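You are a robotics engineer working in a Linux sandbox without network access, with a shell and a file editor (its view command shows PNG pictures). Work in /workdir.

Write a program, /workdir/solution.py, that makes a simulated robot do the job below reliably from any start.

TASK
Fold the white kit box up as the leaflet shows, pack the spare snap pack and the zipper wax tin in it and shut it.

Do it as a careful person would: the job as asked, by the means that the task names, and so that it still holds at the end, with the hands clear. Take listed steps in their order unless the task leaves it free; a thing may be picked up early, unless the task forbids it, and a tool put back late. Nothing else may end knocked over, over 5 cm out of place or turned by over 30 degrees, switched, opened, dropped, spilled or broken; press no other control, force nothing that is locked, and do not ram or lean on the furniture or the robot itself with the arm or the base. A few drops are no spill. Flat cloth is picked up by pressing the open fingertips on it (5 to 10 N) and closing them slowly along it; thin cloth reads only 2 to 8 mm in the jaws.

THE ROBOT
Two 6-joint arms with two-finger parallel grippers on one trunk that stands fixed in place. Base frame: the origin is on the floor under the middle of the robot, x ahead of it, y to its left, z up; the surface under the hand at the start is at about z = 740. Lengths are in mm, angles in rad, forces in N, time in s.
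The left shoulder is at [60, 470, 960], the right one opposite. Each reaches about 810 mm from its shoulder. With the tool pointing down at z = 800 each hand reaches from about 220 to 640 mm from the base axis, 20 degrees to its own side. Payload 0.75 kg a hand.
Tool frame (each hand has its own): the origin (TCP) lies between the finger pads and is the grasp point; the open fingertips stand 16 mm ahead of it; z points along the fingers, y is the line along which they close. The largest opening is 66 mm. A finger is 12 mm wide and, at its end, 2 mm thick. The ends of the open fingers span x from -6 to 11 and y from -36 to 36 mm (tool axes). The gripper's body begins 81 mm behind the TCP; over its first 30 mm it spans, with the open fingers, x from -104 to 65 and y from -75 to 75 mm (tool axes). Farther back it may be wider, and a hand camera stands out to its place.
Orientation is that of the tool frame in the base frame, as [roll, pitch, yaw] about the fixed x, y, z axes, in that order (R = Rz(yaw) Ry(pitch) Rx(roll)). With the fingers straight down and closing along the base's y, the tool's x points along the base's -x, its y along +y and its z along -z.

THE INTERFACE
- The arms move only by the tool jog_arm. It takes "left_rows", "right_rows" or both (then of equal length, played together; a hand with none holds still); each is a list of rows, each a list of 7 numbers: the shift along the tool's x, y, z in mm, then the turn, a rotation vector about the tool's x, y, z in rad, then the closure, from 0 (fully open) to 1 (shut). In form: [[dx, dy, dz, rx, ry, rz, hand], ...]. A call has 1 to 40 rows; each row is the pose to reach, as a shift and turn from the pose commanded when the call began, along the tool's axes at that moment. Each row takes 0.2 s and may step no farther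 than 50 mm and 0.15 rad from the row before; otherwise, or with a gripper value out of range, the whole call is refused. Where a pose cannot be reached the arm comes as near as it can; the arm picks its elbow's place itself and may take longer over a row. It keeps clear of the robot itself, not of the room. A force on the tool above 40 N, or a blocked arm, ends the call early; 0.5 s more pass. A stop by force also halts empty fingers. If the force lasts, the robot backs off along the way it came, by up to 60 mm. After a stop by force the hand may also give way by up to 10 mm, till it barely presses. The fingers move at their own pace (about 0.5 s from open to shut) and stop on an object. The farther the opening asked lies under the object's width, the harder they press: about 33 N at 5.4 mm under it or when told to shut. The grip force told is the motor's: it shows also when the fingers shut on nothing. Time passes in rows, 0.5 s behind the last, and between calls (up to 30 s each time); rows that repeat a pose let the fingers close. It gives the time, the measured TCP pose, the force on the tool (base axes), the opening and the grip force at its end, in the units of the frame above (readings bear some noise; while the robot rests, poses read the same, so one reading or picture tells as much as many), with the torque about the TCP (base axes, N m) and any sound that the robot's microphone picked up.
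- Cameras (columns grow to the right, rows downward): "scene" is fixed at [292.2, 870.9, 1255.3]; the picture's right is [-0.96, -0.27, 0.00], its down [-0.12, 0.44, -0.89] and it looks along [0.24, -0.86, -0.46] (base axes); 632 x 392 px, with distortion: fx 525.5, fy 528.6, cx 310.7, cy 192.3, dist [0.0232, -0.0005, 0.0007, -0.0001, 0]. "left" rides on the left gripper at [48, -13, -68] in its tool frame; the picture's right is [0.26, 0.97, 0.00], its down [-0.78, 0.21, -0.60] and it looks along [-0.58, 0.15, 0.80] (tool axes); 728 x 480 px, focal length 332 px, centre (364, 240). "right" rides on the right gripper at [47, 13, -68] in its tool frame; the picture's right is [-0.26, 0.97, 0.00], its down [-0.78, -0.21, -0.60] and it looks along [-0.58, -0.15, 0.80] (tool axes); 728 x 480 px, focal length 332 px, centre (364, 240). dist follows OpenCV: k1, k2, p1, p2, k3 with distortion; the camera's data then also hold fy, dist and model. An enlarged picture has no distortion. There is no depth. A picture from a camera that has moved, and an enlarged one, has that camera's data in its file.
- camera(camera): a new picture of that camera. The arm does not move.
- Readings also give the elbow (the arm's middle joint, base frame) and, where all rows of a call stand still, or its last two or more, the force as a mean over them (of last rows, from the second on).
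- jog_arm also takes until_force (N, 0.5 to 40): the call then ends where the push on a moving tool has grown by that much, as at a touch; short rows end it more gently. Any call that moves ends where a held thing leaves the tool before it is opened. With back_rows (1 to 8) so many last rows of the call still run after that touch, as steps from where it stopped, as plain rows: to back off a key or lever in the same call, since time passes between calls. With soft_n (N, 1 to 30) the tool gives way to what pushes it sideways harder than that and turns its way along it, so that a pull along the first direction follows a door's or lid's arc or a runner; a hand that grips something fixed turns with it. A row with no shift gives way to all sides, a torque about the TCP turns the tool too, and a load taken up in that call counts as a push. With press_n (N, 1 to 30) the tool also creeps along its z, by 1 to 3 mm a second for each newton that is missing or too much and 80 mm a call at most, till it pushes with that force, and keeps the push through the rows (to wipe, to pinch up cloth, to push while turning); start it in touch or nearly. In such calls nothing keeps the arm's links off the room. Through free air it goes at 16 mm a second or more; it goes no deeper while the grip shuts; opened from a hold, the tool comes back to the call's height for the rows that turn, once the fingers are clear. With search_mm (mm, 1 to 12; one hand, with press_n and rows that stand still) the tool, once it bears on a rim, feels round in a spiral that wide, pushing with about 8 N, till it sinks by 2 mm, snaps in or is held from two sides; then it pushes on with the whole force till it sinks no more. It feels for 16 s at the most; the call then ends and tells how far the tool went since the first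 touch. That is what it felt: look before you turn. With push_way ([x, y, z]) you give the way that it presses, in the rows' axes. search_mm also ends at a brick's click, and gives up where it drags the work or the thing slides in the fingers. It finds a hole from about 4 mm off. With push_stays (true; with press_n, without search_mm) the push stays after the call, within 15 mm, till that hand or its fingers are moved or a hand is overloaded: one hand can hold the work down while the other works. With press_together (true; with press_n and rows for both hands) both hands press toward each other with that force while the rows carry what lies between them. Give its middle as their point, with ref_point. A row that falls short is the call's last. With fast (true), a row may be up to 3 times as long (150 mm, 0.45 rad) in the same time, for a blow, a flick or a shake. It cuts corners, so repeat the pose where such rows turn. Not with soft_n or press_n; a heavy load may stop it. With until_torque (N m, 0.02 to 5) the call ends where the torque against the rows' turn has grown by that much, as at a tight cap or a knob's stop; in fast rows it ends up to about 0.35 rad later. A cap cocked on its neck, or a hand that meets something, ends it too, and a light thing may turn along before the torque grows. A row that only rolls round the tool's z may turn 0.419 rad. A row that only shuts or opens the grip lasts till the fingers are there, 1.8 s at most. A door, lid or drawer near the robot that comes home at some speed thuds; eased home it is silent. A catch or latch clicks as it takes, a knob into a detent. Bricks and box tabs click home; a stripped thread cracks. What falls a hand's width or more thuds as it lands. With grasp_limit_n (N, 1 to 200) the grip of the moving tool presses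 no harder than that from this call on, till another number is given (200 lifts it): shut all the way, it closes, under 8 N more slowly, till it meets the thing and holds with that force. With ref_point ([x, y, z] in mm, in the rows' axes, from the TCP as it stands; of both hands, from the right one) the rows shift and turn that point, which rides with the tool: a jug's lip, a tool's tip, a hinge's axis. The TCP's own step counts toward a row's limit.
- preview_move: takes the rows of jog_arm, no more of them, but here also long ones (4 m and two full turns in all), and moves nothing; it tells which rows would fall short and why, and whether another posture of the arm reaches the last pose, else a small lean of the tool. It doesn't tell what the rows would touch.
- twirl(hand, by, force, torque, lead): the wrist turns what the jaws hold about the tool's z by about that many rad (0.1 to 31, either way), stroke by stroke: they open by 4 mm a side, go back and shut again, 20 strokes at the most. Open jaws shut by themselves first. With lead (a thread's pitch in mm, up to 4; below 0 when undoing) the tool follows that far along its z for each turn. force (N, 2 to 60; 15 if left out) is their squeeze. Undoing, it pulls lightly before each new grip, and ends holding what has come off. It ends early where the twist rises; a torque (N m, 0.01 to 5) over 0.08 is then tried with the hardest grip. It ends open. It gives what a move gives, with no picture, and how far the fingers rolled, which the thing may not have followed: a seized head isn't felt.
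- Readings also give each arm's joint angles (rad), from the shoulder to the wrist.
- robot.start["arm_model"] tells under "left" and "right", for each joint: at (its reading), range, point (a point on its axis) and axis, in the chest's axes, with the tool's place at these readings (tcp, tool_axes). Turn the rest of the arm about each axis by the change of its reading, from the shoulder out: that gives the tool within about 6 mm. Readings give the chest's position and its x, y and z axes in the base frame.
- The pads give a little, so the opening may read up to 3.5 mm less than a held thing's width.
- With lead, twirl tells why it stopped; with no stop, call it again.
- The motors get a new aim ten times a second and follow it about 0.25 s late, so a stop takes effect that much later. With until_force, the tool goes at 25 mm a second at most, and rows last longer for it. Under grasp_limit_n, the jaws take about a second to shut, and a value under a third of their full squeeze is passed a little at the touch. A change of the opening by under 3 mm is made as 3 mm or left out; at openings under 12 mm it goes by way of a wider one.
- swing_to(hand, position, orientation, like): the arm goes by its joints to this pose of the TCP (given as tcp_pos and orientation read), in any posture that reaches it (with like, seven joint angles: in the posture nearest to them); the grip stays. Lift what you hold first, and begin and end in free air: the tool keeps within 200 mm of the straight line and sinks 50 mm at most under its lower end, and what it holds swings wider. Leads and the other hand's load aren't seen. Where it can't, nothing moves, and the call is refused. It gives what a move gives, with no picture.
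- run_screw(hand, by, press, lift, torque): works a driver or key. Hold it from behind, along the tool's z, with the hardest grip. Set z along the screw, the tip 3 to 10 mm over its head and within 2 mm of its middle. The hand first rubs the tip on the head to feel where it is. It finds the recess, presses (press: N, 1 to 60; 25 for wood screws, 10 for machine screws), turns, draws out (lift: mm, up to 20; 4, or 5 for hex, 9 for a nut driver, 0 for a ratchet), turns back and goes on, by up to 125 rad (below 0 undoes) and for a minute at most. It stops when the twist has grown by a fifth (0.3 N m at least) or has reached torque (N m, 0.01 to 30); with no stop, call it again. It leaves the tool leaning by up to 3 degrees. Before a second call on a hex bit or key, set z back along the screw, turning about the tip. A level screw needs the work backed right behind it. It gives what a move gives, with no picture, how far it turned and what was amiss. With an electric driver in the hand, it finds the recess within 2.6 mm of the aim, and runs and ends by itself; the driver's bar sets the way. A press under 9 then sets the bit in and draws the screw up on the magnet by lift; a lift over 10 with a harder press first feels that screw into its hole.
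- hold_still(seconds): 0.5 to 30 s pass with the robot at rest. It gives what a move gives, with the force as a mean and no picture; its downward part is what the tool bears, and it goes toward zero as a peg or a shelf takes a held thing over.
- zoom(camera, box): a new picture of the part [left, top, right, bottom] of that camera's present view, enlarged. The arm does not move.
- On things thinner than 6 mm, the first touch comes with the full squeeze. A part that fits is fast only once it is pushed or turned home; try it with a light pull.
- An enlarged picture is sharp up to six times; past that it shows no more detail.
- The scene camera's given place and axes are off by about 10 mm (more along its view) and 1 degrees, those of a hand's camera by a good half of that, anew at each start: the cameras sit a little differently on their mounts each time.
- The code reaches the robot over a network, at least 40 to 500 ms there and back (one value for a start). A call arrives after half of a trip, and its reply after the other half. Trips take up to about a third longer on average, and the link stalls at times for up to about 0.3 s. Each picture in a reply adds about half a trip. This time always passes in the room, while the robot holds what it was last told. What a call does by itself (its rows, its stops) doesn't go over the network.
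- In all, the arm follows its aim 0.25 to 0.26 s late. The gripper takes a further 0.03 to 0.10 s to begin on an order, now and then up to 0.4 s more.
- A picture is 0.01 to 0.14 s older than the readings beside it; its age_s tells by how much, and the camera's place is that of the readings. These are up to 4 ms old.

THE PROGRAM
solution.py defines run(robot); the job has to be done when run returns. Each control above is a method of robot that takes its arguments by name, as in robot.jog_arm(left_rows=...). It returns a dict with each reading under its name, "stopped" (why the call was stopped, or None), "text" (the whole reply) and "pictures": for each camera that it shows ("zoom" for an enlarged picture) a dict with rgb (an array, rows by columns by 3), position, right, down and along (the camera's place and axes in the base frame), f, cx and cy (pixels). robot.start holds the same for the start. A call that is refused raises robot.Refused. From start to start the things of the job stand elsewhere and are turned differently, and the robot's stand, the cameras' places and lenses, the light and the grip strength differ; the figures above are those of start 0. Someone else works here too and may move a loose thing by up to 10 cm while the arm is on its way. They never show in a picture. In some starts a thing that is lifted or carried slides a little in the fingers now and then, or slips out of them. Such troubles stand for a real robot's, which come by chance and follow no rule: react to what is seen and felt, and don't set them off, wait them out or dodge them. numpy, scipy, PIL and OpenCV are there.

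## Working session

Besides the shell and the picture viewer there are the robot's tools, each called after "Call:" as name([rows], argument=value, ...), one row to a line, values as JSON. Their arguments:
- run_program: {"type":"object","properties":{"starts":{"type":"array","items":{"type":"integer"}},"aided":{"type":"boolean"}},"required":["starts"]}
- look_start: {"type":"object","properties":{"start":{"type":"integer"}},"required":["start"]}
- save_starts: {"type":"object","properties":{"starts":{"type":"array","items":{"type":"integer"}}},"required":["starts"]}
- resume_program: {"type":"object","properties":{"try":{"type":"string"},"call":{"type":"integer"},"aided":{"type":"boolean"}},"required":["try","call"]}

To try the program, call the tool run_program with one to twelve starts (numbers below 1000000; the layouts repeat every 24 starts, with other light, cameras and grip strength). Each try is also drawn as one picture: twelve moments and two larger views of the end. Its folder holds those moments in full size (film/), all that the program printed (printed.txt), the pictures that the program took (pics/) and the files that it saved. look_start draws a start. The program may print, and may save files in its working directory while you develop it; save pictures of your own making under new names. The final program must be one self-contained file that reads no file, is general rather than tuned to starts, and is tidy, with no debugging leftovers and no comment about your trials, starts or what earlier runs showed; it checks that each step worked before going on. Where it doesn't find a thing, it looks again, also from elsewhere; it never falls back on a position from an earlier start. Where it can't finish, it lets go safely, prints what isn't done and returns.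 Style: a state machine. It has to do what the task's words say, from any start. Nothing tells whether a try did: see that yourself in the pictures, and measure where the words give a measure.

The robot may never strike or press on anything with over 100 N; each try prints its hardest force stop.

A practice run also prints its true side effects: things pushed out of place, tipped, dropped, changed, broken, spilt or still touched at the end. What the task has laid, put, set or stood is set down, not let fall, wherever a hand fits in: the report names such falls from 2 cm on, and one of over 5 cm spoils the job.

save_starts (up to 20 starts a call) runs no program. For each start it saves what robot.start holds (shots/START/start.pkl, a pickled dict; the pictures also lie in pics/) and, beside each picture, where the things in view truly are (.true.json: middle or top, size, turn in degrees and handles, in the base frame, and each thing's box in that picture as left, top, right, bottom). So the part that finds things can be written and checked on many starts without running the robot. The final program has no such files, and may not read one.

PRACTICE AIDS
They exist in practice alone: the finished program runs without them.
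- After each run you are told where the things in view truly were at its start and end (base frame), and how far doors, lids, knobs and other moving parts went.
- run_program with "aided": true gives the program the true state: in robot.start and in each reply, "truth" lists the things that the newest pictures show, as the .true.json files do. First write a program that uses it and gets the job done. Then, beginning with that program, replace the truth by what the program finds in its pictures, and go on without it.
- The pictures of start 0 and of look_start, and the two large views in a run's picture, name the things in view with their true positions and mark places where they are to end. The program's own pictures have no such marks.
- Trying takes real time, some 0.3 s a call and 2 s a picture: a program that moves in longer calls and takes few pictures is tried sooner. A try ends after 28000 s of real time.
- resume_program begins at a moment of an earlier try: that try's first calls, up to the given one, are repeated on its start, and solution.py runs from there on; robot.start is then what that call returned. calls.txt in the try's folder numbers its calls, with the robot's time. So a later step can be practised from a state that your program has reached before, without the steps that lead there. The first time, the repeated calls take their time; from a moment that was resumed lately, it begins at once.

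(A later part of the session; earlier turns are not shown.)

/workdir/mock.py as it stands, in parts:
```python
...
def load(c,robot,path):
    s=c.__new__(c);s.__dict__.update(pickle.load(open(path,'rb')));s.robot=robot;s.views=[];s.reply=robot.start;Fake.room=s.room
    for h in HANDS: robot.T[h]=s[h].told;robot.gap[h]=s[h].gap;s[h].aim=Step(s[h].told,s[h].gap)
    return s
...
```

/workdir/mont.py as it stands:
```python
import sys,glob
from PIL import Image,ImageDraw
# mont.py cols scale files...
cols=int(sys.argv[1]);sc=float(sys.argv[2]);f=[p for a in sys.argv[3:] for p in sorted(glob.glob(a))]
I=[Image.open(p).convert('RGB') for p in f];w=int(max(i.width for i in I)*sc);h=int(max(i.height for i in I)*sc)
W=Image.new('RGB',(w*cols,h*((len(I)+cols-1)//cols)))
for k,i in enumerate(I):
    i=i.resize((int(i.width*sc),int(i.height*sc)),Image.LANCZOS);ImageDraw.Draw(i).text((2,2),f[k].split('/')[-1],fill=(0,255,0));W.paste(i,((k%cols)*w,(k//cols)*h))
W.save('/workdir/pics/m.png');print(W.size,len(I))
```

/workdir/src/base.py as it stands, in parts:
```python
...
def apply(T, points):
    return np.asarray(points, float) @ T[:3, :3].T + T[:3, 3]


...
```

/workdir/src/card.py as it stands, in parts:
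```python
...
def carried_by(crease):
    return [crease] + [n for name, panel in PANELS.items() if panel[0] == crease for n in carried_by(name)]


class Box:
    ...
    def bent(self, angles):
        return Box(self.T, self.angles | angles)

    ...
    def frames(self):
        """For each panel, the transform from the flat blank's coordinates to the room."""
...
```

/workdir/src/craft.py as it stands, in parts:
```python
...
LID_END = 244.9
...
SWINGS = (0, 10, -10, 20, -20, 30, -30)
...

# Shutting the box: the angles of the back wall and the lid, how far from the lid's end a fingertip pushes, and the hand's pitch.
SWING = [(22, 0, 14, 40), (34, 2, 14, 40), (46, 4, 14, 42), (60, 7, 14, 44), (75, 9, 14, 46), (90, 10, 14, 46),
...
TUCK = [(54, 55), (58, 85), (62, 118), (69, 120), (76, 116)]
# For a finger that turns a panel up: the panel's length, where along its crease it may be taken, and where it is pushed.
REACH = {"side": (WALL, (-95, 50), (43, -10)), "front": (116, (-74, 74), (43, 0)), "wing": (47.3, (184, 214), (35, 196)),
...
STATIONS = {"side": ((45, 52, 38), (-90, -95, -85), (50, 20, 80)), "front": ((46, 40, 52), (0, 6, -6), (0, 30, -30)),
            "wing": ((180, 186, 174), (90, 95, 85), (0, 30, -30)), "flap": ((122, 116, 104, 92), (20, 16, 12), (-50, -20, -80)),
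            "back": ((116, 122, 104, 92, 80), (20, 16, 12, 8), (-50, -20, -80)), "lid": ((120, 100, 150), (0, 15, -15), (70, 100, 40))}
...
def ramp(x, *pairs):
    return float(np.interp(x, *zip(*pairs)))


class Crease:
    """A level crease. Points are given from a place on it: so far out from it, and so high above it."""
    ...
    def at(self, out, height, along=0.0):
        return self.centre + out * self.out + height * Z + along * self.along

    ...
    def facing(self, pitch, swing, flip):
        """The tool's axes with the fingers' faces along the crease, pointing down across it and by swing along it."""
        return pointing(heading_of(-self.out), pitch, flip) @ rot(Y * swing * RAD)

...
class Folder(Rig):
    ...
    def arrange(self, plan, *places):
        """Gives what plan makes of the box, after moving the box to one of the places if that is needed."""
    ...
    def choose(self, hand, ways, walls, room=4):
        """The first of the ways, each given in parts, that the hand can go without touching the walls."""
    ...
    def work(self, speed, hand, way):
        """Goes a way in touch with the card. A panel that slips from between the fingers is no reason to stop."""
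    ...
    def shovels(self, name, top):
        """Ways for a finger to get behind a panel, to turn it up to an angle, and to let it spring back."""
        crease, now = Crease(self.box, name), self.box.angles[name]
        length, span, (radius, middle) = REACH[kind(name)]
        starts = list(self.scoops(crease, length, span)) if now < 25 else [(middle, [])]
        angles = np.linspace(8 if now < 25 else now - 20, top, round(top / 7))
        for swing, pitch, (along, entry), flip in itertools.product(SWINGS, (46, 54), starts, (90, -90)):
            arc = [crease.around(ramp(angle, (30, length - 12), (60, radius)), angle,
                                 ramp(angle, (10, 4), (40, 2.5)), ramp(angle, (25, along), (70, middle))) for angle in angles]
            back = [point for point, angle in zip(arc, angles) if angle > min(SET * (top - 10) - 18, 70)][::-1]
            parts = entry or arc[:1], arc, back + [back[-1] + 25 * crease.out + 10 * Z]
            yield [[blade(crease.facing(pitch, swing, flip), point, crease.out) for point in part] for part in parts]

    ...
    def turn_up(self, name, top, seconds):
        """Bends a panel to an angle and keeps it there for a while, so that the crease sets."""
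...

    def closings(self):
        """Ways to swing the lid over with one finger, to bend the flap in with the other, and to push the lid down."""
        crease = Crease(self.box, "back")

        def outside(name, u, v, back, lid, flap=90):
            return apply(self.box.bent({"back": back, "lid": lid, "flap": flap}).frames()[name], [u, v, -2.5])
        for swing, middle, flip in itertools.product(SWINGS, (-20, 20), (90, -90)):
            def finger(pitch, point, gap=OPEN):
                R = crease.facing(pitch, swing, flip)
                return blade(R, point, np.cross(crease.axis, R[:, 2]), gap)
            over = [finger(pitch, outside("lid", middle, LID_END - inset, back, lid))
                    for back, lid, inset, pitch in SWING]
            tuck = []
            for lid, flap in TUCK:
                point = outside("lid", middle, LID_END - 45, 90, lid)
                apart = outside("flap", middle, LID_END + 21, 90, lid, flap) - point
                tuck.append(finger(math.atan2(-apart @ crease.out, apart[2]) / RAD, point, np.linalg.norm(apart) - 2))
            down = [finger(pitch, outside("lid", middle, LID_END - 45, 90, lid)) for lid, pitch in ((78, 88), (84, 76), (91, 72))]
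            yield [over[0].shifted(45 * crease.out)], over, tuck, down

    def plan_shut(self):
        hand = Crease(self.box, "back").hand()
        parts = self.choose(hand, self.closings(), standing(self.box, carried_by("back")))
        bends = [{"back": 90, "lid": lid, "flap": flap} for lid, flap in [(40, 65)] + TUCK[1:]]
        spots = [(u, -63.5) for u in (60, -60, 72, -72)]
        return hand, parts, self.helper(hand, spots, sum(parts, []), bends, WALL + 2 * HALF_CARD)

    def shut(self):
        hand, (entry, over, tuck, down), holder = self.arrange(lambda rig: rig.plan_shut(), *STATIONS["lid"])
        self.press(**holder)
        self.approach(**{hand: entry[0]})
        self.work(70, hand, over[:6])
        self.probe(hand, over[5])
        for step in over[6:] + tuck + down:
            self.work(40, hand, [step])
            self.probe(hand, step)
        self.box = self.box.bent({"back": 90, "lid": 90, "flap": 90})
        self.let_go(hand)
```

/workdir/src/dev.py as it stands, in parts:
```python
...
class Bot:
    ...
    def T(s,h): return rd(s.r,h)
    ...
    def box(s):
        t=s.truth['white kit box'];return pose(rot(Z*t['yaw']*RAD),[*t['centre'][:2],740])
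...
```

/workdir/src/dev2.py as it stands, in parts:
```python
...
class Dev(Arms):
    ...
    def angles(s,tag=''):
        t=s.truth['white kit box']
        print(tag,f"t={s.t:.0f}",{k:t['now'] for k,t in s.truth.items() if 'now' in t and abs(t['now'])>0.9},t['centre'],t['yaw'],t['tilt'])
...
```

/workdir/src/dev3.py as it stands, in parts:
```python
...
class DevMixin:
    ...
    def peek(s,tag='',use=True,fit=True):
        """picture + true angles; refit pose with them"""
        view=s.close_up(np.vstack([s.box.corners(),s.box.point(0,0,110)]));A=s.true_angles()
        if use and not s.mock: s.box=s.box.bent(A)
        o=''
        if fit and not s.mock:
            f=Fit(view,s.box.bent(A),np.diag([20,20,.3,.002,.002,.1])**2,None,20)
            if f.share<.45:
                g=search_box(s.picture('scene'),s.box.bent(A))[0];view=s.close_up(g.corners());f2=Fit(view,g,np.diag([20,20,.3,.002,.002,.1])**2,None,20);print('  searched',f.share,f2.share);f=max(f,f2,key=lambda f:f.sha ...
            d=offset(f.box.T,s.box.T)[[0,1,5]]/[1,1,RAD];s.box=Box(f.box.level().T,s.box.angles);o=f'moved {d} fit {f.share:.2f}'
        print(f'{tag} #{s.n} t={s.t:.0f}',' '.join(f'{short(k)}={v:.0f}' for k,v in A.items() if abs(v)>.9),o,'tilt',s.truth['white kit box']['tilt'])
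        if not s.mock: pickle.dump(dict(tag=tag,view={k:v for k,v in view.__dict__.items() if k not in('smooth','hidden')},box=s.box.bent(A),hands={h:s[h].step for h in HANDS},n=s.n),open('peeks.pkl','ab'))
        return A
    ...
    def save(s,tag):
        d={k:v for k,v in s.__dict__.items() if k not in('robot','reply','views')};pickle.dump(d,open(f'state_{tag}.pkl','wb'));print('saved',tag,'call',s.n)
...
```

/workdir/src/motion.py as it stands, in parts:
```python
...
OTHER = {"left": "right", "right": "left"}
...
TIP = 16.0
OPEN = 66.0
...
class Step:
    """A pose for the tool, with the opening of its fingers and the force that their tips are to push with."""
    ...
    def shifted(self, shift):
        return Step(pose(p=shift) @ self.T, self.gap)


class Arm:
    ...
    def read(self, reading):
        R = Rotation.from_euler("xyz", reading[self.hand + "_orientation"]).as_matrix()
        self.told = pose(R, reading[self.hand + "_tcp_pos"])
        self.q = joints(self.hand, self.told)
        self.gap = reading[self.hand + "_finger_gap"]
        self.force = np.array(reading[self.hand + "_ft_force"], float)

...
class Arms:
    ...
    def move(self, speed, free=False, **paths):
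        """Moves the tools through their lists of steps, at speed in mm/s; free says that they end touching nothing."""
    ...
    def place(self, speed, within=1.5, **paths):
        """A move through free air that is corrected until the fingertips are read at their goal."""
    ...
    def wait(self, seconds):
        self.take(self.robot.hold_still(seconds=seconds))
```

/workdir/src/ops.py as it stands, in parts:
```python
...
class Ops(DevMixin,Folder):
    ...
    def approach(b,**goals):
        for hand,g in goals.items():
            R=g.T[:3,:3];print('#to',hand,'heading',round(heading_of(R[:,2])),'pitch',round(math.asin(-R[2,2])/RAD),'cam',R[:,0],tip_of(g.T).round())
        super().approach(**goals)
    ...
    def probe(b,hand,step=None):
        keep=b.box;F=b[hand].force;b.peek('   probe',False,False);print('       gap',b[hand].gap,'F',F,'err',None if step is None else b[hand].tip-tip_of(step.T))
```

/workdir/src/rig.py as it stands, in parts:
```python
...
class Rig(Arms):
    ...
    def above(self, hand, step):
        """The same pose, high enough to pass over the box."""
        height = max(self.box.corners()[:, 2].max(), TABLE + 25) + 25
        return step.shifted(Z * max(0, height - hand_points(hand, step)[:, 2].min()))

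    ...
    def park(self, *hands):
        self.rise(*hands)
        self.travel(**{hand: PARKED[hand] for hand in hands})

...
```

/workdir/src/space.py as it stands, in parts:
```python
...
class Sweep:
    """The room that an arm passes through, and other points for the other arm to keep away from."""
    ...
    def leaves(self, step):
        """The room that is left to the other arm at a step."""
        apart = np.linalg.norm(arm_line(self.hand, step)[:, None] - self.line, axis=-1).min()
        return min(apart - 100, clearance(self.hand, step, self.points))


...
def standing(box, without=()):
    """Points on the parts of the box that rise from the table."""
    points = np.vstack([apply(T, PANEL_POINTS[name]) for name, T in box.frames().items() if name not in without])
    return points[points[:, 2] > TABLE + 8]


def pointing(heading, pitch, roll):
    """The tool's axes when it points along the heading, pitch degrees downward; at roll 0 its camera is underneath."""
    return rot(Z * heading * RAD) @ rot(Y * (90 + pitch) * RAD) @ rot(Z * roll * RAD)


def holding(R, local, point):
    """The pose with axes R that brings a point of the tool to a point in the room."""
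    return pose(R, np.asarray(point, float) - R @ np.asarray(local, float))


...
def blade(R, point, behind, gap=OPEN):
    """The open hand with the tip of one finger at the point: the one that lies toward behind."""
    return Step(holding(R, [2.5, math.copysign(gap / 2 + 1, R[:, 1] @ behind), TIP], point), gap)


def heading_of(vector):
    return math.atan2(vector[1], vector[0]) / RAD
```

Call:
resume_program(try="052_start15", call=355, aided=true)

```text
start 15: the program ran to its end; ended at 916 s after 95 calls; force stops 0; side effects: none; picture: runs/054_start15/film.png
truly, at the start (base frame, mm): white kit box middle [457.0, 19.0, 741.0], turned 12.0 degrees; spare snap pack middle [515.0, -270.0, 749.0], turned -14.0 degrees; white kit box inside top [457.0, 21.0, 743.0], turned 12.0 degrees; zipper wax tin middle [335.0, -247.0, 749.0], turned 66.0 degrees; white kit box left back ear middle [326.0, 86.0, 741.0], turned to 0.0 degrees (shut 90.0, open 0.0); white kit box left side middle [345.0, -4.0, 741.0], turned to 0.0 degrees (shut 90.0, open 0.0); white kit box left lid wing middle [318.0, 180.0, 741.0], turned to 0.0 degrees (shut 90.0, open 0.0); white kit box left front ear middle [365.0, -95.0, 741.0], turned to -0.0 degrees (shut 90.0, open 0.0); white kit box back wall middle [437.0, 112.0, 741.0], turned to -0.0 degrees (shut 90.0, open 0.0); white kit box lid middle [419.0, 199.0, 741.0], turned to 0.0 degrees (shut 90.0, open 0.0); white kit box front wall middle [476.0, -73.0, 741.0], turned to -0.0 degrees (shut 90.0, open 0.0); white kit box wall top middle [483.0, -103.0, 741.0], turned to -0.0 degrees (shut 90.0, open 0.0); white kit box inner wall middle [489.0, -133.0, 741.0], turned to -0.0 degrees (shut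 90.0, open 0.0); white kit box lid flap middle [401.0, 281.0, 741.0], turned to 0.0 degrees (shut 90.0, open 0.0); white kit box right back ear middle [549.0, 134.0, 741.0], turned to 0.0 degrees (shut 90.0, open 0.0); white kit box right side middle [569.0, 43.0, 741.0], turned to 0.0 degrees (shut 90.0, open 0.0)
truly, at the end (base frame, mm): white kit box middle [380.0, 73.0, 742.0], turned -7.0 degrees; spare snap pack middle [515.0, -270.0, 749.0], turned -14.0 degrees; white kit box inside top [380.0, 75.0, 743.0], turned -7.0 degrees; zipper wax tin middle [335.0, -247.0, 749.0], turned 66.0 degrees; white kit box lid flap middle [388.0, 140.0, 916.0], turned to 57.6 degrees (shut 90.0, open 0.0); white kit box left lid wing middle [309.0, 156.0, 846.0], turned to 96.0 degrees (shut 90.0, open 0.0); white kit box lid middle [391.0, 167.0, 845.0], turned to 46.0 degrees (shut 90.0, open 0.0); white kit box right lid wing middle [468.0, 138.0, 846.0], turned to 95.4 degrees (shut 90.0, open 0.0); white kit box left back ear middle [330.0, 142.0, 769.0], turned to 89.9 degrees (shut 90.0, open 0.0); white kit box back wall middle [390.0, 157.0, 763.0], turned to 50.3 degrees (shut 90.0, open 0.0); white kit box left side middle [294.0, 83.0, 769.0], turned to 89.9 degrees (shut 90.0, open 0.0); white kit box right back ear middle [444.0, 129.0, 769.0], turned to 89.9 degrees (shut 90.0, open 0.0); white kit box wall top middle [373.0, 10.0, 796.0], turned to 94.9 degrees (shut 90.0, open 0.0); white kit box right side middle [466.0, 63.0, 769.0], turned to 89.8 degrees (shut 90.0, open 0.0); white kit box inner wall middle [373.0, 14.0, 769.0], turned to 84.3 degrees (shut 90.0, open 0.0); white kit box front wall middle [372.0, 6.0, 769.0], turned to 89.5 degrees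 (shut 90.0, open 0.0)
truly, parts that move: white kit box left back ear turns from 90 (shut) to 0 (open) degrees: 0 at the start, 0 to 92.6 on the way, 89.9 at the end; white kit box left side turns from 90 (shut) to 0 (open) degrees: 0 at the start, 0 to 89.9 on the way, 89.9 at the end; white kit box left lid wing turns from 90 (shut) to 0 (open) degrees: 0 at the start, 0 to 98.1 on the way, 96 at the end; white kit box left front ear turns from 90 (shut) to 0 (open) degrees: -0 at the start, -0 to 89.6 on the way, 89.6 at the end; white kit box back wall turns from 90 (shut) to 0 (open) degrees: -0 at the start, -0 to 90.5 on the way, 50.3 at the end; white kit box lid turns from 90 (shut) to 0 (open) degrees: 0 at the start, -0.5 to 84.2 on the way, 46 at the end; white kit box front wall turns from 90 (shut) to 0 (open) degrees: -0 at the start, -0 to 89.6 on the way, 89.5 at the end; white kit box wall top turns from 90 (shut) to 0 (open) degrees: -0 at the start, -0 to 95 on the way, 94.9 at the end
 16
       gap 66.1 F [-5.8  4.9  4.1] err [-1.  -1.9  7.8]
   probe #412 t=862 front=89 top=95 inner=84 back=90 lid=40 flap=76 s-=90 w-=96 e--=90 e-+=93 s+=90 w+=96 e+-=90 e++=93  tilt 13
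       gap 66.1 F [-4.9  3.   3.9] err [-1.2 -4.7  8.7]
   probe #414 t=863 front=89 top=95 inner=84 back=90 lid=48 flap=85 s-=90 w-=96 e--=90 e-+=93 s+=90 w+=96 e+-=90 e++=93  tilt 11
       gap 60.9 F [-5.6  2.9  6. ] err [-1.1 -4.5 10.4]
   probe #416 t=865 front=89 top=95 inner=84 back=84 lid=64 flap=98 s-=90 w-=96 e--=90 e-+=93 s+=90 w+=96 e+-=90 e++=93  tilt 11
       gap 52.5 F [-3.1  1.8  3.1] err [-1.6 -6.3  6.8]
   probe #418 t=867 front=89 top=95 inner=84 back=85 lid=68 flap=108 s-=90 w-=96 e--=90 e-+=93 s+=90 w+=96 e+-=90 e++=93  tilt 8
       gap 42.6 F [-3.5  1.4  3. ] err [-2.7 -9.2  8.4]
   probe #420 t=868 front=89 top=95 inner=84 back=86 lid=73 flap=91 s-=90 w-=96 e--=90 e-+=93 s+=90 w+=95 e+-=90 e++=93  tilt 4
       gap 41.8 F [-6.8  7.   3. ] err [-2.9 -5.8  4.9]
   probe #422 t=870 front=90 top=95 inner=84 back=88 lid=73 flap=80 s-=90 w-=96 e--=90 e-+=93 s+=90 w+=95 e+-=90 e++=93  tilt 0
       gap 42.6 F [-4.7  7.1  6.1] err [-2.2 -4.7 10.3]
   probe #424 t=872 front=90 top=95 inner=84 back=90 lid=76 flap=65 s-=90 w-=96 e--=90 e-+=93 s+=90 w+=95 e+-=90 e++=93  tilt 0
       gap 65.5 F [ 7.9 -9.8 -0.8] err [-2.6 -0.2  1. ]
   probe #426 t=874 front=90 top=95 inner=84 back=90 lid=81 flap=60 s-=90 w-=96 e--=90 e-+=93 s+=90 w+=95 e+-=90 e++=93  tilt 0
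       gap 65.5 F [ 5.8 -7.2 -0.7] err [-1.9 -1.2  2.6]
   probe #428 t=875 front=90 top=95 inner=84 back=90 lid=84 flap=44 s-=90 w-=96 e--=90 e-+=93 s+=90 w+=95 e+-=90 e++=93  tilt 0
       gap 65.5 F [ 5.7 -6.   2.3] err [-1.3 -2.6  7.3]
  searched 0.38333333333333336 0.7052631578947368
 #437 t=885 front=90 top=95 inner=84 back=50 lid=46 flap=58 s-=90 w-=96 e--=90 e-+=90 s+=90 w+=95 e+-=90 e++=90 moved [-12.1   0.4  -7.2] fit 0.71 tilt 0
saved C call 437
#holder left [  2. -48.]
#to left heading -7 pitch 90 cam [-1.   0.1 -0. ] [378.  21. 808.]
   probe #443 t=895 front=90 top=95 inner=84 back=50 lid=46 flap=58 s-=90 w-=96 e--=90 e-+=90 s+=90 w+=95 e+-=90 e++=90  tilt 0
       gap 0.0 F [-1.1  1.9  2.4] err None
 #448 t=905 front=90 top=95 inner=84 back=50 lid=46 flap=58 s-=90 w-=96 e--=90 e-+=90 s+=90 w+=95 e+-=90 e++=90 moved [0.  0.1 0. ] fit 0.69 tilt 0
 #450 t=916 front=90 top=95 inner=84 back=50 lid=46 flap=58 s-=90 w-=96 e--=90 e-+=90 s+=90 w+=95 e+-=90 e++=90 moved [0.1 0.  0. ] fit 0.70 tilt 0
```

```bash
cd /workdir; head -26 runs/054_start15/printed.txt; python mont.py 4 0.55 $(ls runs/054_start15/pics/*zoom.png | tail -16 | head -12)
```

```text
#holder right [-0. 15.]
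#to right heading 112 pitch 58 cam [-0.3  0.8  0.5] [384. -45. 754.]
#to left heading -98 pitch 43 cam [-1.  -0.1  0.2] [235. 160. 780.]
   probe #370 t=787 front=90 top=94 inner=86 back=90 lid=9 flap=65 s-=90 w-=96 e--=90 e-+=93 s+=90 w+=96 e+-=90 e++=93  tilt 0
       gap 65.8 F [-4.7  4.6 -0.3] err [-4.4 -1.1 -1.4]
 #378 t=807 front=90 top=94 inner=86 back=39 flap=61 s-=90 w-=96 e--=90 e-+=93 s+=90 w+=96 e+-=90 e++=93 moved [  3.6 -11.8   0.9] fit 0.48 tilt 0
#carry [381.7  70. ] 0
#to right heading 111 pitch 90 cam [ 0.9  0.4 -0. ] [ 380. -143.  767.]
  searched 0.42081447963800905 0.3991031390134529
 #393 t=833 front=90 top=93 inner=86 back=38 flap=61 s-=90 w-=96 e--=90 e-+=93 s+=90 w+=96 e+-=90 e++=93 moved [11.9 -1.3  0.3] fit 0.42 tilt 0
saved U call 393
#holder right [ 74. -62.]
#to right heading 110 pitch 34 cam [-0.9 -0.3 -0. ] [468.   7. 809.]
#to left heading -90 pitch 40 cam [-1. -0. -0.] [375. 312. 827.]
   probe #406 t=857 front=90 top=95 inner=84 back=85 lid=6 flap=61 s-=90 w-=96 e--=90 e-+=93 s+=90 w+=96 e+-=90 e++=93  tilt 15
       gap 65.8 F [-5.2  4.1  0.3] err [-1.3  0.4  1.9]
   probe #408 t=858 front=90 top=95 inner=84 back=90 lid=7 flap=64 s-=90 w-=96 e--=90 e-+=93 s+=90 w+=96 e+-=90 e++=93  tilt 16
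       gap 65.8 F [-5.7  4.2  0.7] err [-1.3 -0.9  2.4]
   probe #410 t=860 front=89 top=95 inner=84 back=90 lid=22 flap=71 s-=90 w-=96 e--=90 e-+=93 s+=90 w+=96 e+-=90 e++=93  tilt 16
       gap 66.1 F [-5.8  4.9  4.1] err [-1.  -1.9  7.8]
   probe #412 t=862 front=89 top=95 inner=84 back=90 lid=40 flap=76 s-=90 w-=96 e--=90 e-+=93 s+=90 w+=96 e+-=90 e++=93  tilt 13
       gap 66.1 F [-4.9  3.   3.9] err [-1.2 -4.7  8.7]
   probe #414 t=863 front=89 top=95 inner=84 back=90 lid=48 flap=85 s-=90 w-=96 e--=90 e-+=93 s+=90 w+=96 e+-=90 e++=93  tilt 11
       gap 60.9 F [-5.6  2.9  6. ] err [-1.1 -4.5 10.4]
   probe #416 t=865 front=89 top=95 inner=84 back=84 lid=64 flap=98 s-=90 w-=96 e--=90 e-+=93 s+=90 w+=96 e+-=90 e++=93  tilt 11
       gap 52.5 F [-3.1  1.8  3.1] err [-1.6 -6.3  6.8]
(1388, 639) 12
```

View /workdir/pics/m.png

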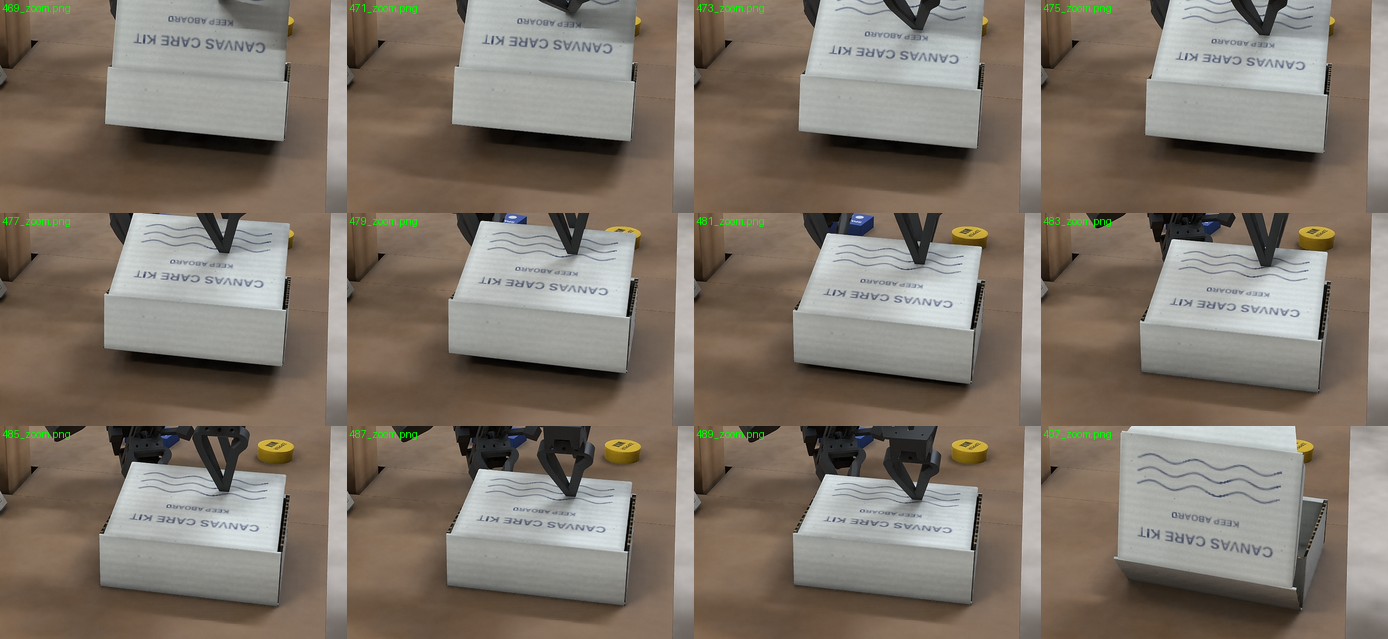

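```bash
cd /workdir; python - <<'E'
s=open('src/craft.py').read()
def rep(a,b,c=1):
    global s
    assert s.count(a)>=1,a
    s=s.replace(a,b)
def cut(a,b,new):
    global s
    i=s.index(a);j=s.index(b,i) if b else len(s)
    s=s[:i]+new+s[j:]
cut('# Shutting the box: the','# For a finger that turns','''# Shutting the box: the angles of the lid and of the flap while one fingertip lies on each.
TUCK = [(54, 55), (58, 85), (62, 118), (69, 120), (76, 116)]
''')
cut('    def closings(',None,'''    def closings(self):
        """Ways to swing the lid over with one finger, to bend the flap in with the other, and to push the lid down."""
        crease = Crease(self.box, "back")
        back, lid = self.box.angles["back"], self.box.angles["lid"]
        slopes = np.linspace(back + lid - 15, 138, 9)
        backs = np.interp(slopes, [slopes[0], 90 + max(30, lid + 8)], [back - 10, 90])

        def outside(name, u, v, back, lid, flap=90):
            return apply(self.box.bent({"back": back, "lid": lid, "flap": flap}).frames()[name], [u, v, -2.5])
        for swing, flip in itertools.product(SWINGS, (90, -90)):
            def finger(pitch, point, gap=OPEN):
                R = crease.facing(pitch, swing, flip)
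                return blade(R, point, np.cross(crease.axis, R[:, 2]), gap)
            over = [finger(ramp(slope, (56, 40), (116, 46), (138, 66)),
                           outside("lid", 0, LID_END - ramp(slope, (116, 16), (138, 42)), back, slope - back))
                    for slope, back in zip(slopes, backs)]
            tuck = []
            for lid, flap in TUCK:
                point = outside("lid", 0, LID_END - 45, 90, lid)
                apart = outside("flap", 0, LID_END + 21, 90, lid, flap) - point
                tuck.append(finger(math.atan2(-apart @ crease.out, apart[2]) / RAD, point, np.linalg.norm(apart) - 2))
            down = [finger(pitch, outside("lid", 0, LID_END - 45, 90, lid)) for lid, pitch in ((78, 88), (84, 76), (91, 72))]
            yield [over[0].shifted(30 * crease.out)] + over, tuck, down

    def plan_shut(self):
        hand = Crease(self.box, "back").hand()
        return hand, self.choose(hand, self.closings(), standing(self.box, carried_by("back")))

    def shut(self):
        hand, (over, tuck, down) = self.arrange(lambda rig: rig.plan_shut(), *STATIONS["lid"])
        self.approach(**{hand: over[0]})
        self.work(60, hand, over[1:])
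        self.probe(hand, over[-1])
        for step in tuck + down:
            self.work(40, hand, [step])
            self.probe(hand, step)
        self.move(30, **{hand: [Step(down[-1].T, OPEN, -8 * Z)]})
        self.probe(hand, down[-1])
        self.box = self.box.bent({"back": 90, "lid": 90, "flap": 90})
        self.park(hand)
''')
open('src/craft.py','w').write(s)
s=open('src/dev3.py').read()
rep("""o,'tilt',s.truth['white kit box']['tilt'])""","""o,'tilt',s.truth['white kit box']['tilt'],'true-est',(np.r_[s.truth['white kit box']['centre'][:2],s.truth['white kit box']['yaw']]-np.r_[s.box.T[:2,3],s.box.yaw]+[0,0,90])%[1e9,1e9,180]%1e9-[0,0,90] if 0 else np.r_[np.array(s.truth['white kit box']['centre'][:2])-s.box.T[:2,3],(s.truth['white kit box']['yaw']-s.box.yaw+90)%180-90])""")
s=s.replace("(np.r_[s.truth['white kit box']['centre'][:2],s.truth['white kit box']['yaw']]-np.r_[s.box.T[:2,3],s.box.yaw]+[0,0,90])%[1e9,1e9,180]%1e9-[0,0,90] if 0 else ","")
rep("""if abs(v)>.9)""","""if abs(v)>.9 and not(k[0] in('side','ear') and A.get('inner',0)>80 and abs(v-91)<3.5))""")
open('src/dev3.py','w').write(s)
E
cat > solution.py <<'E'
import sys; sys.path.insert(0,'/workdir/src')
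from ops import *
def run(robot):
    b=Ops.load(robot,'/workdir/runs/054_start15/state_C.pkl')
    b.peek()
    b.shut();b.peek();b.save('C')
    b.wait(10);b.peek()
E
python mock.py 15 | grep -v probe | tail -24
```

```text
#to left heading -97 pitch 43 cam [-1.   0.1 -0. ] [400. 202. 908.]
15 ok 29 calls 32 s; cpu 1
```

Call:
resume_program(try="054_start15", call=437, aided=true)

```text
start 15: the program ran to its end; ended at 926 s after 34 calls; force stops 0; side effects: none; picture: runs/055_start15/film.png
truly, at the start (base frame, mm): white kit box middle [457.0, 19.0, 741.0], turned 12.0 degrees; spare snap pack middle [515.0, -270.0, 749.0], turned -14.0 degrees; white kit box inside top [457.0, 21.0, 743.0], turned 12.0 degrees; zipper wax tin middle [335.0, -247.0, 749.0], turned 66.0 degrees; white kit box left back ear middle [326.0, 86.0, 741.0], turned to 0.0 degrees (shut 90.0, open 0.0); white kit box left side middle [345.0, -4.0, 741.0], turned to 0.0 degrees (shut 90.0, open 0.0); white kit box left lid wing middle [318.0, 180.0, 741.0], turned to 0.0 degrees (shut 90.0, open 0.0); white kit box left front ear middle [365.0, -95.0, 741.0], turned to -0.0 degrees (shut 90.0, open 0.0); white kit box back wall middle [437.0, 112.0, 741.0], turned to -0.0 degrees (shut 90.0, open 0.0); white kit box lid middle [419.0, 199.0, 741.0], turned to 0.0 degrees (shut 90.0, open 0.0); white kit box front wall middle [476.0, -73.0, 741.0], turned to -0.0 degrees (shut 90.0, open 0.0); white kit box wall top middle [483.0, -103.0, 741.0], turned to -0.0 degrees (shut 90.0, open 0.0); white kit box inner wall middle [489.0, -133.0, 741.0], turned to -0.0 degrees (shut 90.0, open 0.0); white kit box lid flap middle [401.0, 281.0, 741.0], turned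 to 0.0 degrees (shut 90.0, open 0.0); white kit box right back ear middle [549.0, 134.0, 741.0], turned to 0.0 degrees (shut 90.0, open 0.0); white kit box right side middle [569.0, 43.0, 741.0], turned to 0.0 degrees (shut 90.0, open 0.0)
truly, at the end (base frame, mm): white kit box middle [339.0, 4.0, 742.0], turned -13.0 degrees; spare snap pack middle [515.0, -270.0, 749.0], turned -14.0 degrees; white kit box inside top [339.0, 6.0, 743.0], turned -13.0 degrees; zipper wax tin middle [335.0, -247.0, 749.0], turned 66.0 degrees; white kit box lid flap middle [368.0, 131.0, 907.0], turned to 67.9 degrees (shut 90.0, open 0.0); white kit box left lid wing middle [286.0, 130.0, 843.0], turned to 96.0 degrees (shut 90.0, open 0.0); white kit box lid middle [368.0, 130.0, 834.0], turned to 34.1 degrees (shut 90.0, open 0.0); white kit box right lid wing middle [442.0, 94.0, 843.0], turned to 95.3 degrees (shut 90.0, open 0.0); white kit box wall top middle [325.0, -58.0, 796.0], turned to 94.9 degrees (shut 90.0, open 0.0); white kit box left back ear middle [297.0, 76.0, 769.0], turned to 95.2 degrees (shut 90.0, open 0.0); white kit box back wall middle [359.0, 90.0, 759.0], turned to 38.0 degrees (shut 90.0, open 0.0); white kit box front wall middle [324.0, -61.0, 769.0], turned to 89.5 degrees (shut 90.0, open 0.0); white kit box right front ear middle [381.0, -70.0, 769.0], turned to 89.6 degrees (shut 90.0, open 0.0); white kit box inner wall middle [326.0, -54.0, 769.0], turned to 84.4 degrees (shut 90.0, open 0.0); white kit box right back ear middle [408.0, 50.0, 769.0], turned to 95.6 degrees (shut 90.0, open 0.0); white kit box left side middle [255.0, 24.0, 769.0], turned to 89.9 degrees (shut 90.0, open 0.0)
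truly, parts that move: white kit box left back ear turns from 90 (shut) to 0 (open) degrees: 0 at the start, 0 to 101.5 on the way, 95.2 at the end; white kit box left side turns from 90 (shut) to 0 (open) degrees: 0 at the start, 0 to 89.9 on the way, 89.9 at the end; white kit box left lid wing turns from 90 (shut) to 0 (open) degrees: 0 at the start, 0 to 98.1 on the way, 96 at the end; white kit box left front ear turns from 90 (shut) to 0 (open) degrees: -0 at the start, -0 to 89.6 on the way, 89.6 at the end; white kit box back wall turns from 90 (shut) to 0 (open) degrees: -0 at the start, -0 to 90.5 on the way, 38 at the end; white kit box lid turns from 90 (shut) to 0 (open) degrees: 0 at the start, -0.5 to 84.2 on the way, 34.1 at the end; white kit box front wall turns from 90 (shut) to 0 (open) degrees: -0 at the start, -0 to 89.6 on the way, 89.5 at the end; white kit box wall top turns from 90 (shut) to 0 (open) degrees: -0 at the start, -0 to 95 on the way, 94.9 at the end
 #438 t=885 front=90 top=95 inner=84 back=50 lid=46 flap=58 w-=96 w+=95 moved [0.1 0.2 0.1] fit 0.70 tilt 0 true-est [-1.7  3.8 -0.2]
#to left heading -97 pitch 43 cam [-1.   0.1 -0. ] [400. 202. 908.]
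   probe #444 t=897 front=90 top=95 inner=84 back=64 lid=58 flap=79 w-=96 w+=95  tilt 0 true-est [ -4.7 -41.2   0.8]
       gap 65.8 F [-6.4  7.   3.8] err [ 3.2 -1.5  3. ]
   probe #446 t=898 front=90 top=95 inner=84 back=64 lid=58 flap=97 w-=96 w+=95  tilt 0 true-est [ -4.7 -49.2   1.8]
       gap 60.3 F [-4.9  8.   8.1] err [ 5.5 -1.2  7.7]
   probe #448 t=900 front=90 top=95 inner=84 back=65 lid=58 flap=120 w-=96 e-+=96 w+=95 e++=97  tilt 0 true-est [ -4.7 -54.2   0.8]
       gap 50.2 F [-4.5  8.8  8.6] err [ 6.3 -1.2  9.6]
   probe #450 t=901 front=90 top=95 inner=84 back=65 lid=58 flap=142 w-=96 e-+=97 w+=95 e++=98  tilt 0 true-est [ -4.7 -61.2   1.8]
       gap 40.0 F [-5.   8.2  6.8] err [ 6.  -2.   7.9]
   probe #452 t=902 front=90 top=95 inner=84 back=65 lid=58 flap=141 w-=96 e-+=99 w+=95 e++=99  tilt 0 true-est [ -3.7 -65.2   1.8]
       gap 40.6 F [-5.3 11.3 10.7] err [ 7.8  0.4 11.3]
   probe #454 t=904 front=90 top=95 inner=84 back=66 lid=58 flap=139 w-=96 e-+=102 w+=95 e++=102  tilt 0 true-est [ -2.7 -73.2   1.8]
       gap 40.9 F [-6.6 13.4 11.5] err [ 9.2  1.7 11.1]
   probe #456 t=906 front=90 top=95 inner=84 back=50 lid=51 flap=84 w-=96 e-+=96 w+=95 e++=96  tilt 0 true-est [ -13.7 -107.2   -1.2]
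       gap 65.8 F [ 8.3 -9.2 -1. ] err [ 2.5  0.1 -1.6]
   probe #458 t=908 front=90 top=95 inner=84 back=39 lid=52 flap=85 w-=96 e-+=96 w+=95 e++=96  tilt 0 true-est [ -21.7 -120.2   -4.2]
       gap 65.8 F [ 7.1 -7.4 -1.4] err [ 2.3  0.  -1.2]
   probe #460 t=909 front=90 top=95 inner=84 back=38 lid=57 flap=86 w-=96 e-+=96 w+=95 e++=96  tilt 8 true-est [ -23.7 -128.2   -4.2]
       gap 65.8 F [ 7.6 -7.1 -1.1] err [ 2.4 -0.5  0.9]
   probe #462 t=910 front=90 top=95 inner=84 back=38 lid=68 flap=90 w-=96 e-+=95 w+=95 e++=96  tilt 23 true-est [ -27.7 -129.2   -5.2]
       gap 65.8 F [1.  0.3 3.4] err [ -0.6  10.  -14.1]
  searched 0.06818181818181818 0.16058394160583941
 #467 t=914 front=90 top=95 inner=84 back=38 lid=34 flap=68 w-=96 e-+=95 w+=95 e++=96 moved [  -6.1  -81.8 -167.5] fit 0.16 tilt 0 true-est [-36.6  16.6 -18.6]
saved C call 467
  searched 0.17454545454545456 0.19298245614035087
 #471 t=925 front=90 top=95 inner=84 back=38 lid=34 flap=68 w-=96 e-+=95 w+=95 e++=96 moved [ -7.9   2.  174. ] fit 0.19 tilt 0 true-est [-28.7  14.6 -12.7]
```

```bash
cd /workdir; cp src/craft.py /tmp/craft_tuck.py
python - <<'E'
s=open('src/craft.py').read()
def rep(a,b,c=1):
    global s
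    assert s.count(a)>=1,a
    s=s.replace(a,b)
def cut(a,b,new):
    global s
    i=s.index(a);j=s.index(b,i) if b else len(s)
    s=s[:i]+new+s[j:]
cut('# Shutting the box: the','# For a finger that turns','')
cut('    def closings(',None,'''    def closings(self):
        """Ways for a finger to push the back wall upright and the lid down, sliding toward the crease as it goes."""
        crease = Crease(self.box, "back")
        first = self.box.angles["back"] + self.box.angles["lid"] - 15
        for swing, flip in itertools.product(SWINGS, (90, -90)):
            way = []
            for slope in [*np.linspace(first, 150, 10), 160, 170, 180]:
                back = min(90, slope - ramp(slope, (40, 0), (100, 10)))
                lid = self.box.bent({"back": back, "lid": slope - back}).frames()["lid"]
                point = apply(lid, [0, LID_END - ramp(slope, (70, 14), (140, 36)), -2.5])
                way.append(blade(crease.facing(ramp(slope, (60, 36), (120, 40), (170, 60)), swing, flip), point, crease.out))
            yield [[way[0].shifted(30 * crease.out)] + way]

    def fences(self):
        """Ways to set both open fingertips against the outside of the front wall."""
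        crease = Crease(self.box, "front")
        for pitch, roll, lean in itertools.product((36, 28, 44), (180, 0), (0,)):
            step = Step(holding(pointing(heading_of(-crease.out), pitch, roll), [2.5, 0, TIP], crease.at(4, 40)), OPEN)
            yield [[step.shifted(15 * crease.out), step]]

    def plan_shut(self):
        hand = Crease(self.box, "back").hand()
        way, = self.choose(hand, self.closings(), standing(self.box, carried_by("back")))
        taken = Sweep(hand, way + [self.above(hand, way[-1])])
        fence, = self.choose(OTHER[hand], (parts for parts in self.fences() if taken.leaves(parts[0][-1]) > 6), standing(self.box), -3)
        return hand, way, fence

    def shut(self):
        hand, way, fence = self.arrange(lambda rig: rig.plan_shut(), *STATIONS["lid"])
        self.approach(**{OTHER[hand]: fence[0]})
        self.place(30, **{OTHER[hand]: fence[1:]})
        self.approach(**{hand: way[0]})
        for k in range(1, len(way), 2):
            self.work(50, hand, way[k:k + 2])
            self.probe(hand, way[min(k + 1, len(way) - 1)])
        self.move(30, **{hand: [Step(way[-1].T, OPEN, -6 * Z)]})
        self.probe(hand, way[-1])
        self.wait(5)
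        self.box = self.box.bent({"back": 90, "lid": 90, "flap": 90})
        self.move(30, **{hand: [way[-1], way[-1].shifted(15 * Z)]})
        self.probe(hand, way[-1])
        self.park(hand)
        self.move(60, True, **{OTHER[hand]: fence[:1]})
        self.park(OTHER[hand])
''')
open('src/craft.py','w').write(s)
E
cat > solution.py <<'E'
import sys; sys.path.insert(0,'/workdir/src')
from ops import *
def run(robot):
    b=Ops.load(robot,'/workdir/runs/052_start15/state_L.pkl')
    b.turn_up('flap',184,8);b.peek();b.save('M')
    b.turn_up('back',97,4);b.peek();b.save('U')
    b.shut();b.peek();b.save('C')
    b.wait(10);b.peek()
E
python mock.py 15 | grep -v probe | tail -24
```

```text
#holder right [ 52. 174.]
#to right heading 91 pitch 50 cam [ 0.  -0.8 -0.6] [379. 123. 758.]
#to left heading -70 pitch 46 cam [-0.9 -0.3 -0. ] [280. 164. 787.]
#holder right [-0. 15.]
#to right heading 112 pitch 58 cam [-0.3  0.8  0.5] [384. -45. 754.]
#to left heading -98 pitch 43 cam [-1.  -0.1  0.2] [235. 160. 780.]
#to right heading 110 pitch 36 cam [-0.2  0.6  0.8] [ 419. -140.  779.]
#to left heading -70 pitch 36 cam [-0.9 -0.3 -0. ] [321. 139. 866.]
15 ok 72 calls 148 s; cpu 9
```

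```bash
cd /workdir; sed -i 's/parts = entry or arc\[:1\], arc/parts = entry or [arc[0] + 25 * crease.out], arc/' src/craft.py; python mock.py 15 | grep -v probe | tail -3
```

```text
#to right heading 110 pitch 36 cam [-0.2  0.6  0.8] [ 419. -140.  779.]
#to left heading -70 pitch 36 cam [-0.9 -0.3 -0. ] [321. 139. 866.]
15 ok 72 calls 148 s; cpu 9
```

Call:
resume_program(try="052_start15", call=355, aided=true)

```text
start 15: the program ran to its end; ended at 922 s after 82 calls; force stops 0; side effects: none; picture: runs/056_start15/film.png
truly, at the start (base frame, mm): white kit box middle [457.0, 19.0, 741.0], turned 12.0 degrees; spare snap pack middle [515.0, -270.0, 749.0], turned -14.0 degrees; white kit box inside top [457.0, 21.0, 743.0], turned 12.0 degrees; zipper wax tin middle [335.0, -247.0, 749.0], turned 66.0 degrees; white kit box left back ear middle [326.0, 86.0, 741.0], turned to 0.0 degrees (shut 90.0, open 0.0); white kit box left side middle [345.0, -4.0, 741.0], turned to 0.0 degrees (shut 90.0, open 0.0); white kit box left lid wing middle [318.0, 180.0, 741.0], turned to 0.0 degrees (shut 90.0, open 0.0); white kit box left front ear middle [365.0, -95.0, 741.0], turned to -0.0 degrees (shut 90.0, open 0.0); white kit box back wall middle [437.0, 112.0, 741.0], turned to -0.0 degrees (shut 90.0, open 0.0); white kit box lid middle [419.0, 199.0, 741.0], turned to 0.0 degrees (shut 90.0, open 0.0); white kit box front wall middle [476.0, -73.0, 741.0], turned to -0.0 degrees (shut 90.0, open 0.0); white kit box wall top middle [483.0, -103.0, 741.0], turned to -0.0 degrees (shut 90.0, open 0.0); white kit box inner wall middle [489.0, -133.0, 741.0], turned to -0.0 degrees (shut 90.0, open 0.0); white kit box lid flap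 middle [401.0, 281.0, 741.0], turned to 0.0 degrees (shut 90.0, open 0.0); white kit box right back ear middle [549.0, 134.0, 741.0], turned to 0.0 degrees (shut 90.0, open 0.0); white kit box right side middle [569.0, 43.0, 741.0], turned to 0.0 degrees (shut 90.0, open 0.0)
truly, at the end (base frame, mm): white kit box middle [399.0, -68.0, 742.0], turned 20.0 degrees; spare snap pack middle [518.0, -275.0, 749.0], turned -13.0 degrees; white kit box inside top [398.0, -66.0, 743.0], turned 20.0 degrees; zipper wax tin middle [335.0, -247.0, 749.0], turned 66.0 degrees; white kit box lid flap middle [382.0, -22.0, 892.0], turned to 102.7 degrees (shut 90.0, open 0.0); white kit box wall top middle [421.0, -127.0, 796.0], turned to 93.5 degrees (shut 90.0, open 0.0); white kit box left lid wing middle [301.0, -35.0, 841.0], turned to 95.1 degrees (shut 90.0, open 0.0); white kit box left side middle [318.0, -98.0, 769.0], turned to 90.1 degrees (shut 90.0, open 0.0); white kit box front wall middle [422.0, -131.0, 769.0], turned to 89.5 degrees (shut 90.0, open 0.0); white kit box inner wall middle [420.0, -124.0, 769.0], turned to 85.7 degrees (shut 90.0, open 0.0); white kit box lid middle [369.0, 12.0, 843.0], turned to 54.9 degrees (shut 90.0, open 0.0); white kit box right lid wing middle [451.0, 21.0, 841.0], turned to 96.4 degrees (shut 90.0, open 0.0); white kit box right front ear middle [475.0, -107.0, 769.0], turned to 89.6 degrees (shut 90.0, open 0.0); white kit box left back ear middle [324.0, -29.0, 769.0], turned to 90.4 degrees (shut 90.0, open 0.0); white kit box back wall middle [370.0, 11.0, 763.0], turned to 50.3 degrees (shut 90.0, open 0.0); white kit box right back ear middle [431.0, 11.0, 769.0], turned to 90.2 degrees (shut 90.0, open 0.0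)
truly, parts that move: white kit box left back ear turns from 90 (shut) to 0 (open) degrees: 0 at the start, 0 to 108.8 on the way, 90.4 at the end; white kit box left side turns from 90 (shut) to 0 (open) degrees: 0 at the start, 0 to 90.1 on the way, 90.1 at the end; white kit box left lid wing turns from 90 (shut) to 0 (open) degrees: 0 at the start, 0 to 98.1 on the way, 95.1 at the end; white kit box left front ear turns from 90 (shut) to 0 (open) degrees: -0 at the start, -0 to 90.9 on the way, 89.6 at the end; white kit box back wall turns from 90 (shut) to 0 (open) degrees: -0 at the start, -0 to 91.2 on the way, 50.3 at the end; white kit box lid turns from 90 (shut) to 0 (open) degrees: 0 at the start, -0.2 to 93.7 on the way, 54.9 at the end; white kit box front wall turns from 90 (shut) to 0 (open) degrees: -0 at the start, -0 to 90.5 on the way, 89.5 at the end; white kit box wall top turns from 90 (shut) to 0 (open) degrees: -0 at the start, -0 to 93.7 on the way, 93.5 at the end
t [0.5 1.4 0.6]
saved M call 378
#holder right [-0. 15.]
#to right heading 112 pitch 58 cam [-0.3  0.8  0.5] [386. -54. 754.]
#to left heading -97 pitch 43 cam [-1.  -0.1  0.2] [235. 150. 780.]
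   probe #391 t=836 front=90 top=94 inner=86 back=90 lid=9 flap=103 w-=95 w+=96  tilt 0 true-est [ 1.5 -2.6  1.6]
       gap 65.8 F [-5.5  4.6  0. ] err [-3.1  0.8 -3. ]
 #399 t=854 front=90 top=94 inner=86 back=38 flap=102 w-=95 w+=96 moved [ 2.  -5.5  1.1] fit 0.61 tilt 0 true-est [ 1.5 -0.1  0.6]
saved U call 399
#to right heading 111 pitch 36 cam [-0.2  0.5  0.8] [ 425. -154.  779.]
#to left heading -69 pitch 36 cam [-0.9 -0.4 -0. ] [312. 141. 831.]
   probe #412 t=878 front=90 top=94 inner=86 back=43 flap=104 w-=95 w+=96  tilt 0 true-est [1.5 4.9 0.6]
       gap 65.8 F [ 0.7  1.  -5.3] err [ 1.5 -0.4  1.1]
   probe #414 t=880 front=90 top=94 inner=86 back=43 lid=2 flap=104 w-=95 w+=96  tilt 1 true-est [0.5 4.9 0.6]
       gap 65.8 F [-4.4  5.2  0.6] err [0.6 0.1 0.2]
   probe #416 t=883 front=90 top=94 inner=86 back=77 lid=4 flap=104 w-=95 w+=96  tilt 16 true-est [-2.5 13.9 -0.4]
       gap 65.8 F [-4.1  5.8  1.2] err [-0.2 -0.7 -0.2]
   probe #418 t=885 front=90 top=94 inner=86 back=91 lid=14 flap=104 w-=95 w+=96  tilt 16 true-est [ 6.5  4.9 -0.4]
       gap 66.1 F [-9.8 17.5  7. ] err [3.1 4.  1. ]
   probe #420 t=887 front=90 top=94 inner=86 back=91 lid=60 flap=103 w-=95 e-+=108 w+=96  tilt 12 true-est [ 3.5  5.9 -0.4]
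       gap 65.8 F [-6.7 10.4  2.1] err [1.  0.9 0.7]
   probe #422 t=888 front=90 top=94 inner=86 back=91 lid=77 flap=103 w-=95 e-+=108 w+=96  tilt 0 true-est [ 5.5  0.9 -0.4]
       gap 65.8 F [-7.4 12.   1.9] err [0.9 0.9 0.2]
   probe #424 t=890 front=90 top=94 inner=86 back=91 lid=87 flap=103 w-=95 e-+=108 w+=96  tilt 0 true-est [ 5.5  0.9 -0.4]
       gap 65.8 F [-5.9  8.3  3.2] err [ 2.  -0.3  1.7]
   probe #426 t=891 front=90 top=94 inner=86 back=90 lid=93 flap=102 w-=95 e-+=108 w+=96  tilt 0 true-est [ 3.5  4.9 -0.4]
       gap 65.0 F [ 4.6 -7.  10.5] err [-0.7  4.5 -9.4]
   probe #429 t=898 front=90 top=94 inner=86 back=87 lid=81 flap=103 w-=95 e-+=108 w+=96  tilt 0 true-est [ 3.5  4.9 -0.4]
       gap 65.8 F [ 0.7 -0.9 -3.1] err [ 0.8 -0.  16.3]
 #435 t=911 front=90 top=94 inner=86 back=50 lid=55 flap=103 w-=95 w+=96 moved [ 5.9  0.6 -1.6] fit 0.67 tilt 0 true-est [-0.4  4.2  0.1]
saved C call 435
 #437 t=922 front=90 top=94 inner=86 back=50 lid=55 flap=103 w-=95 w+=96 moved [ 0.1 -0.2  0. ] fit 0.68 tilt 0 true-est [-0.5  4.4  0.1]
```

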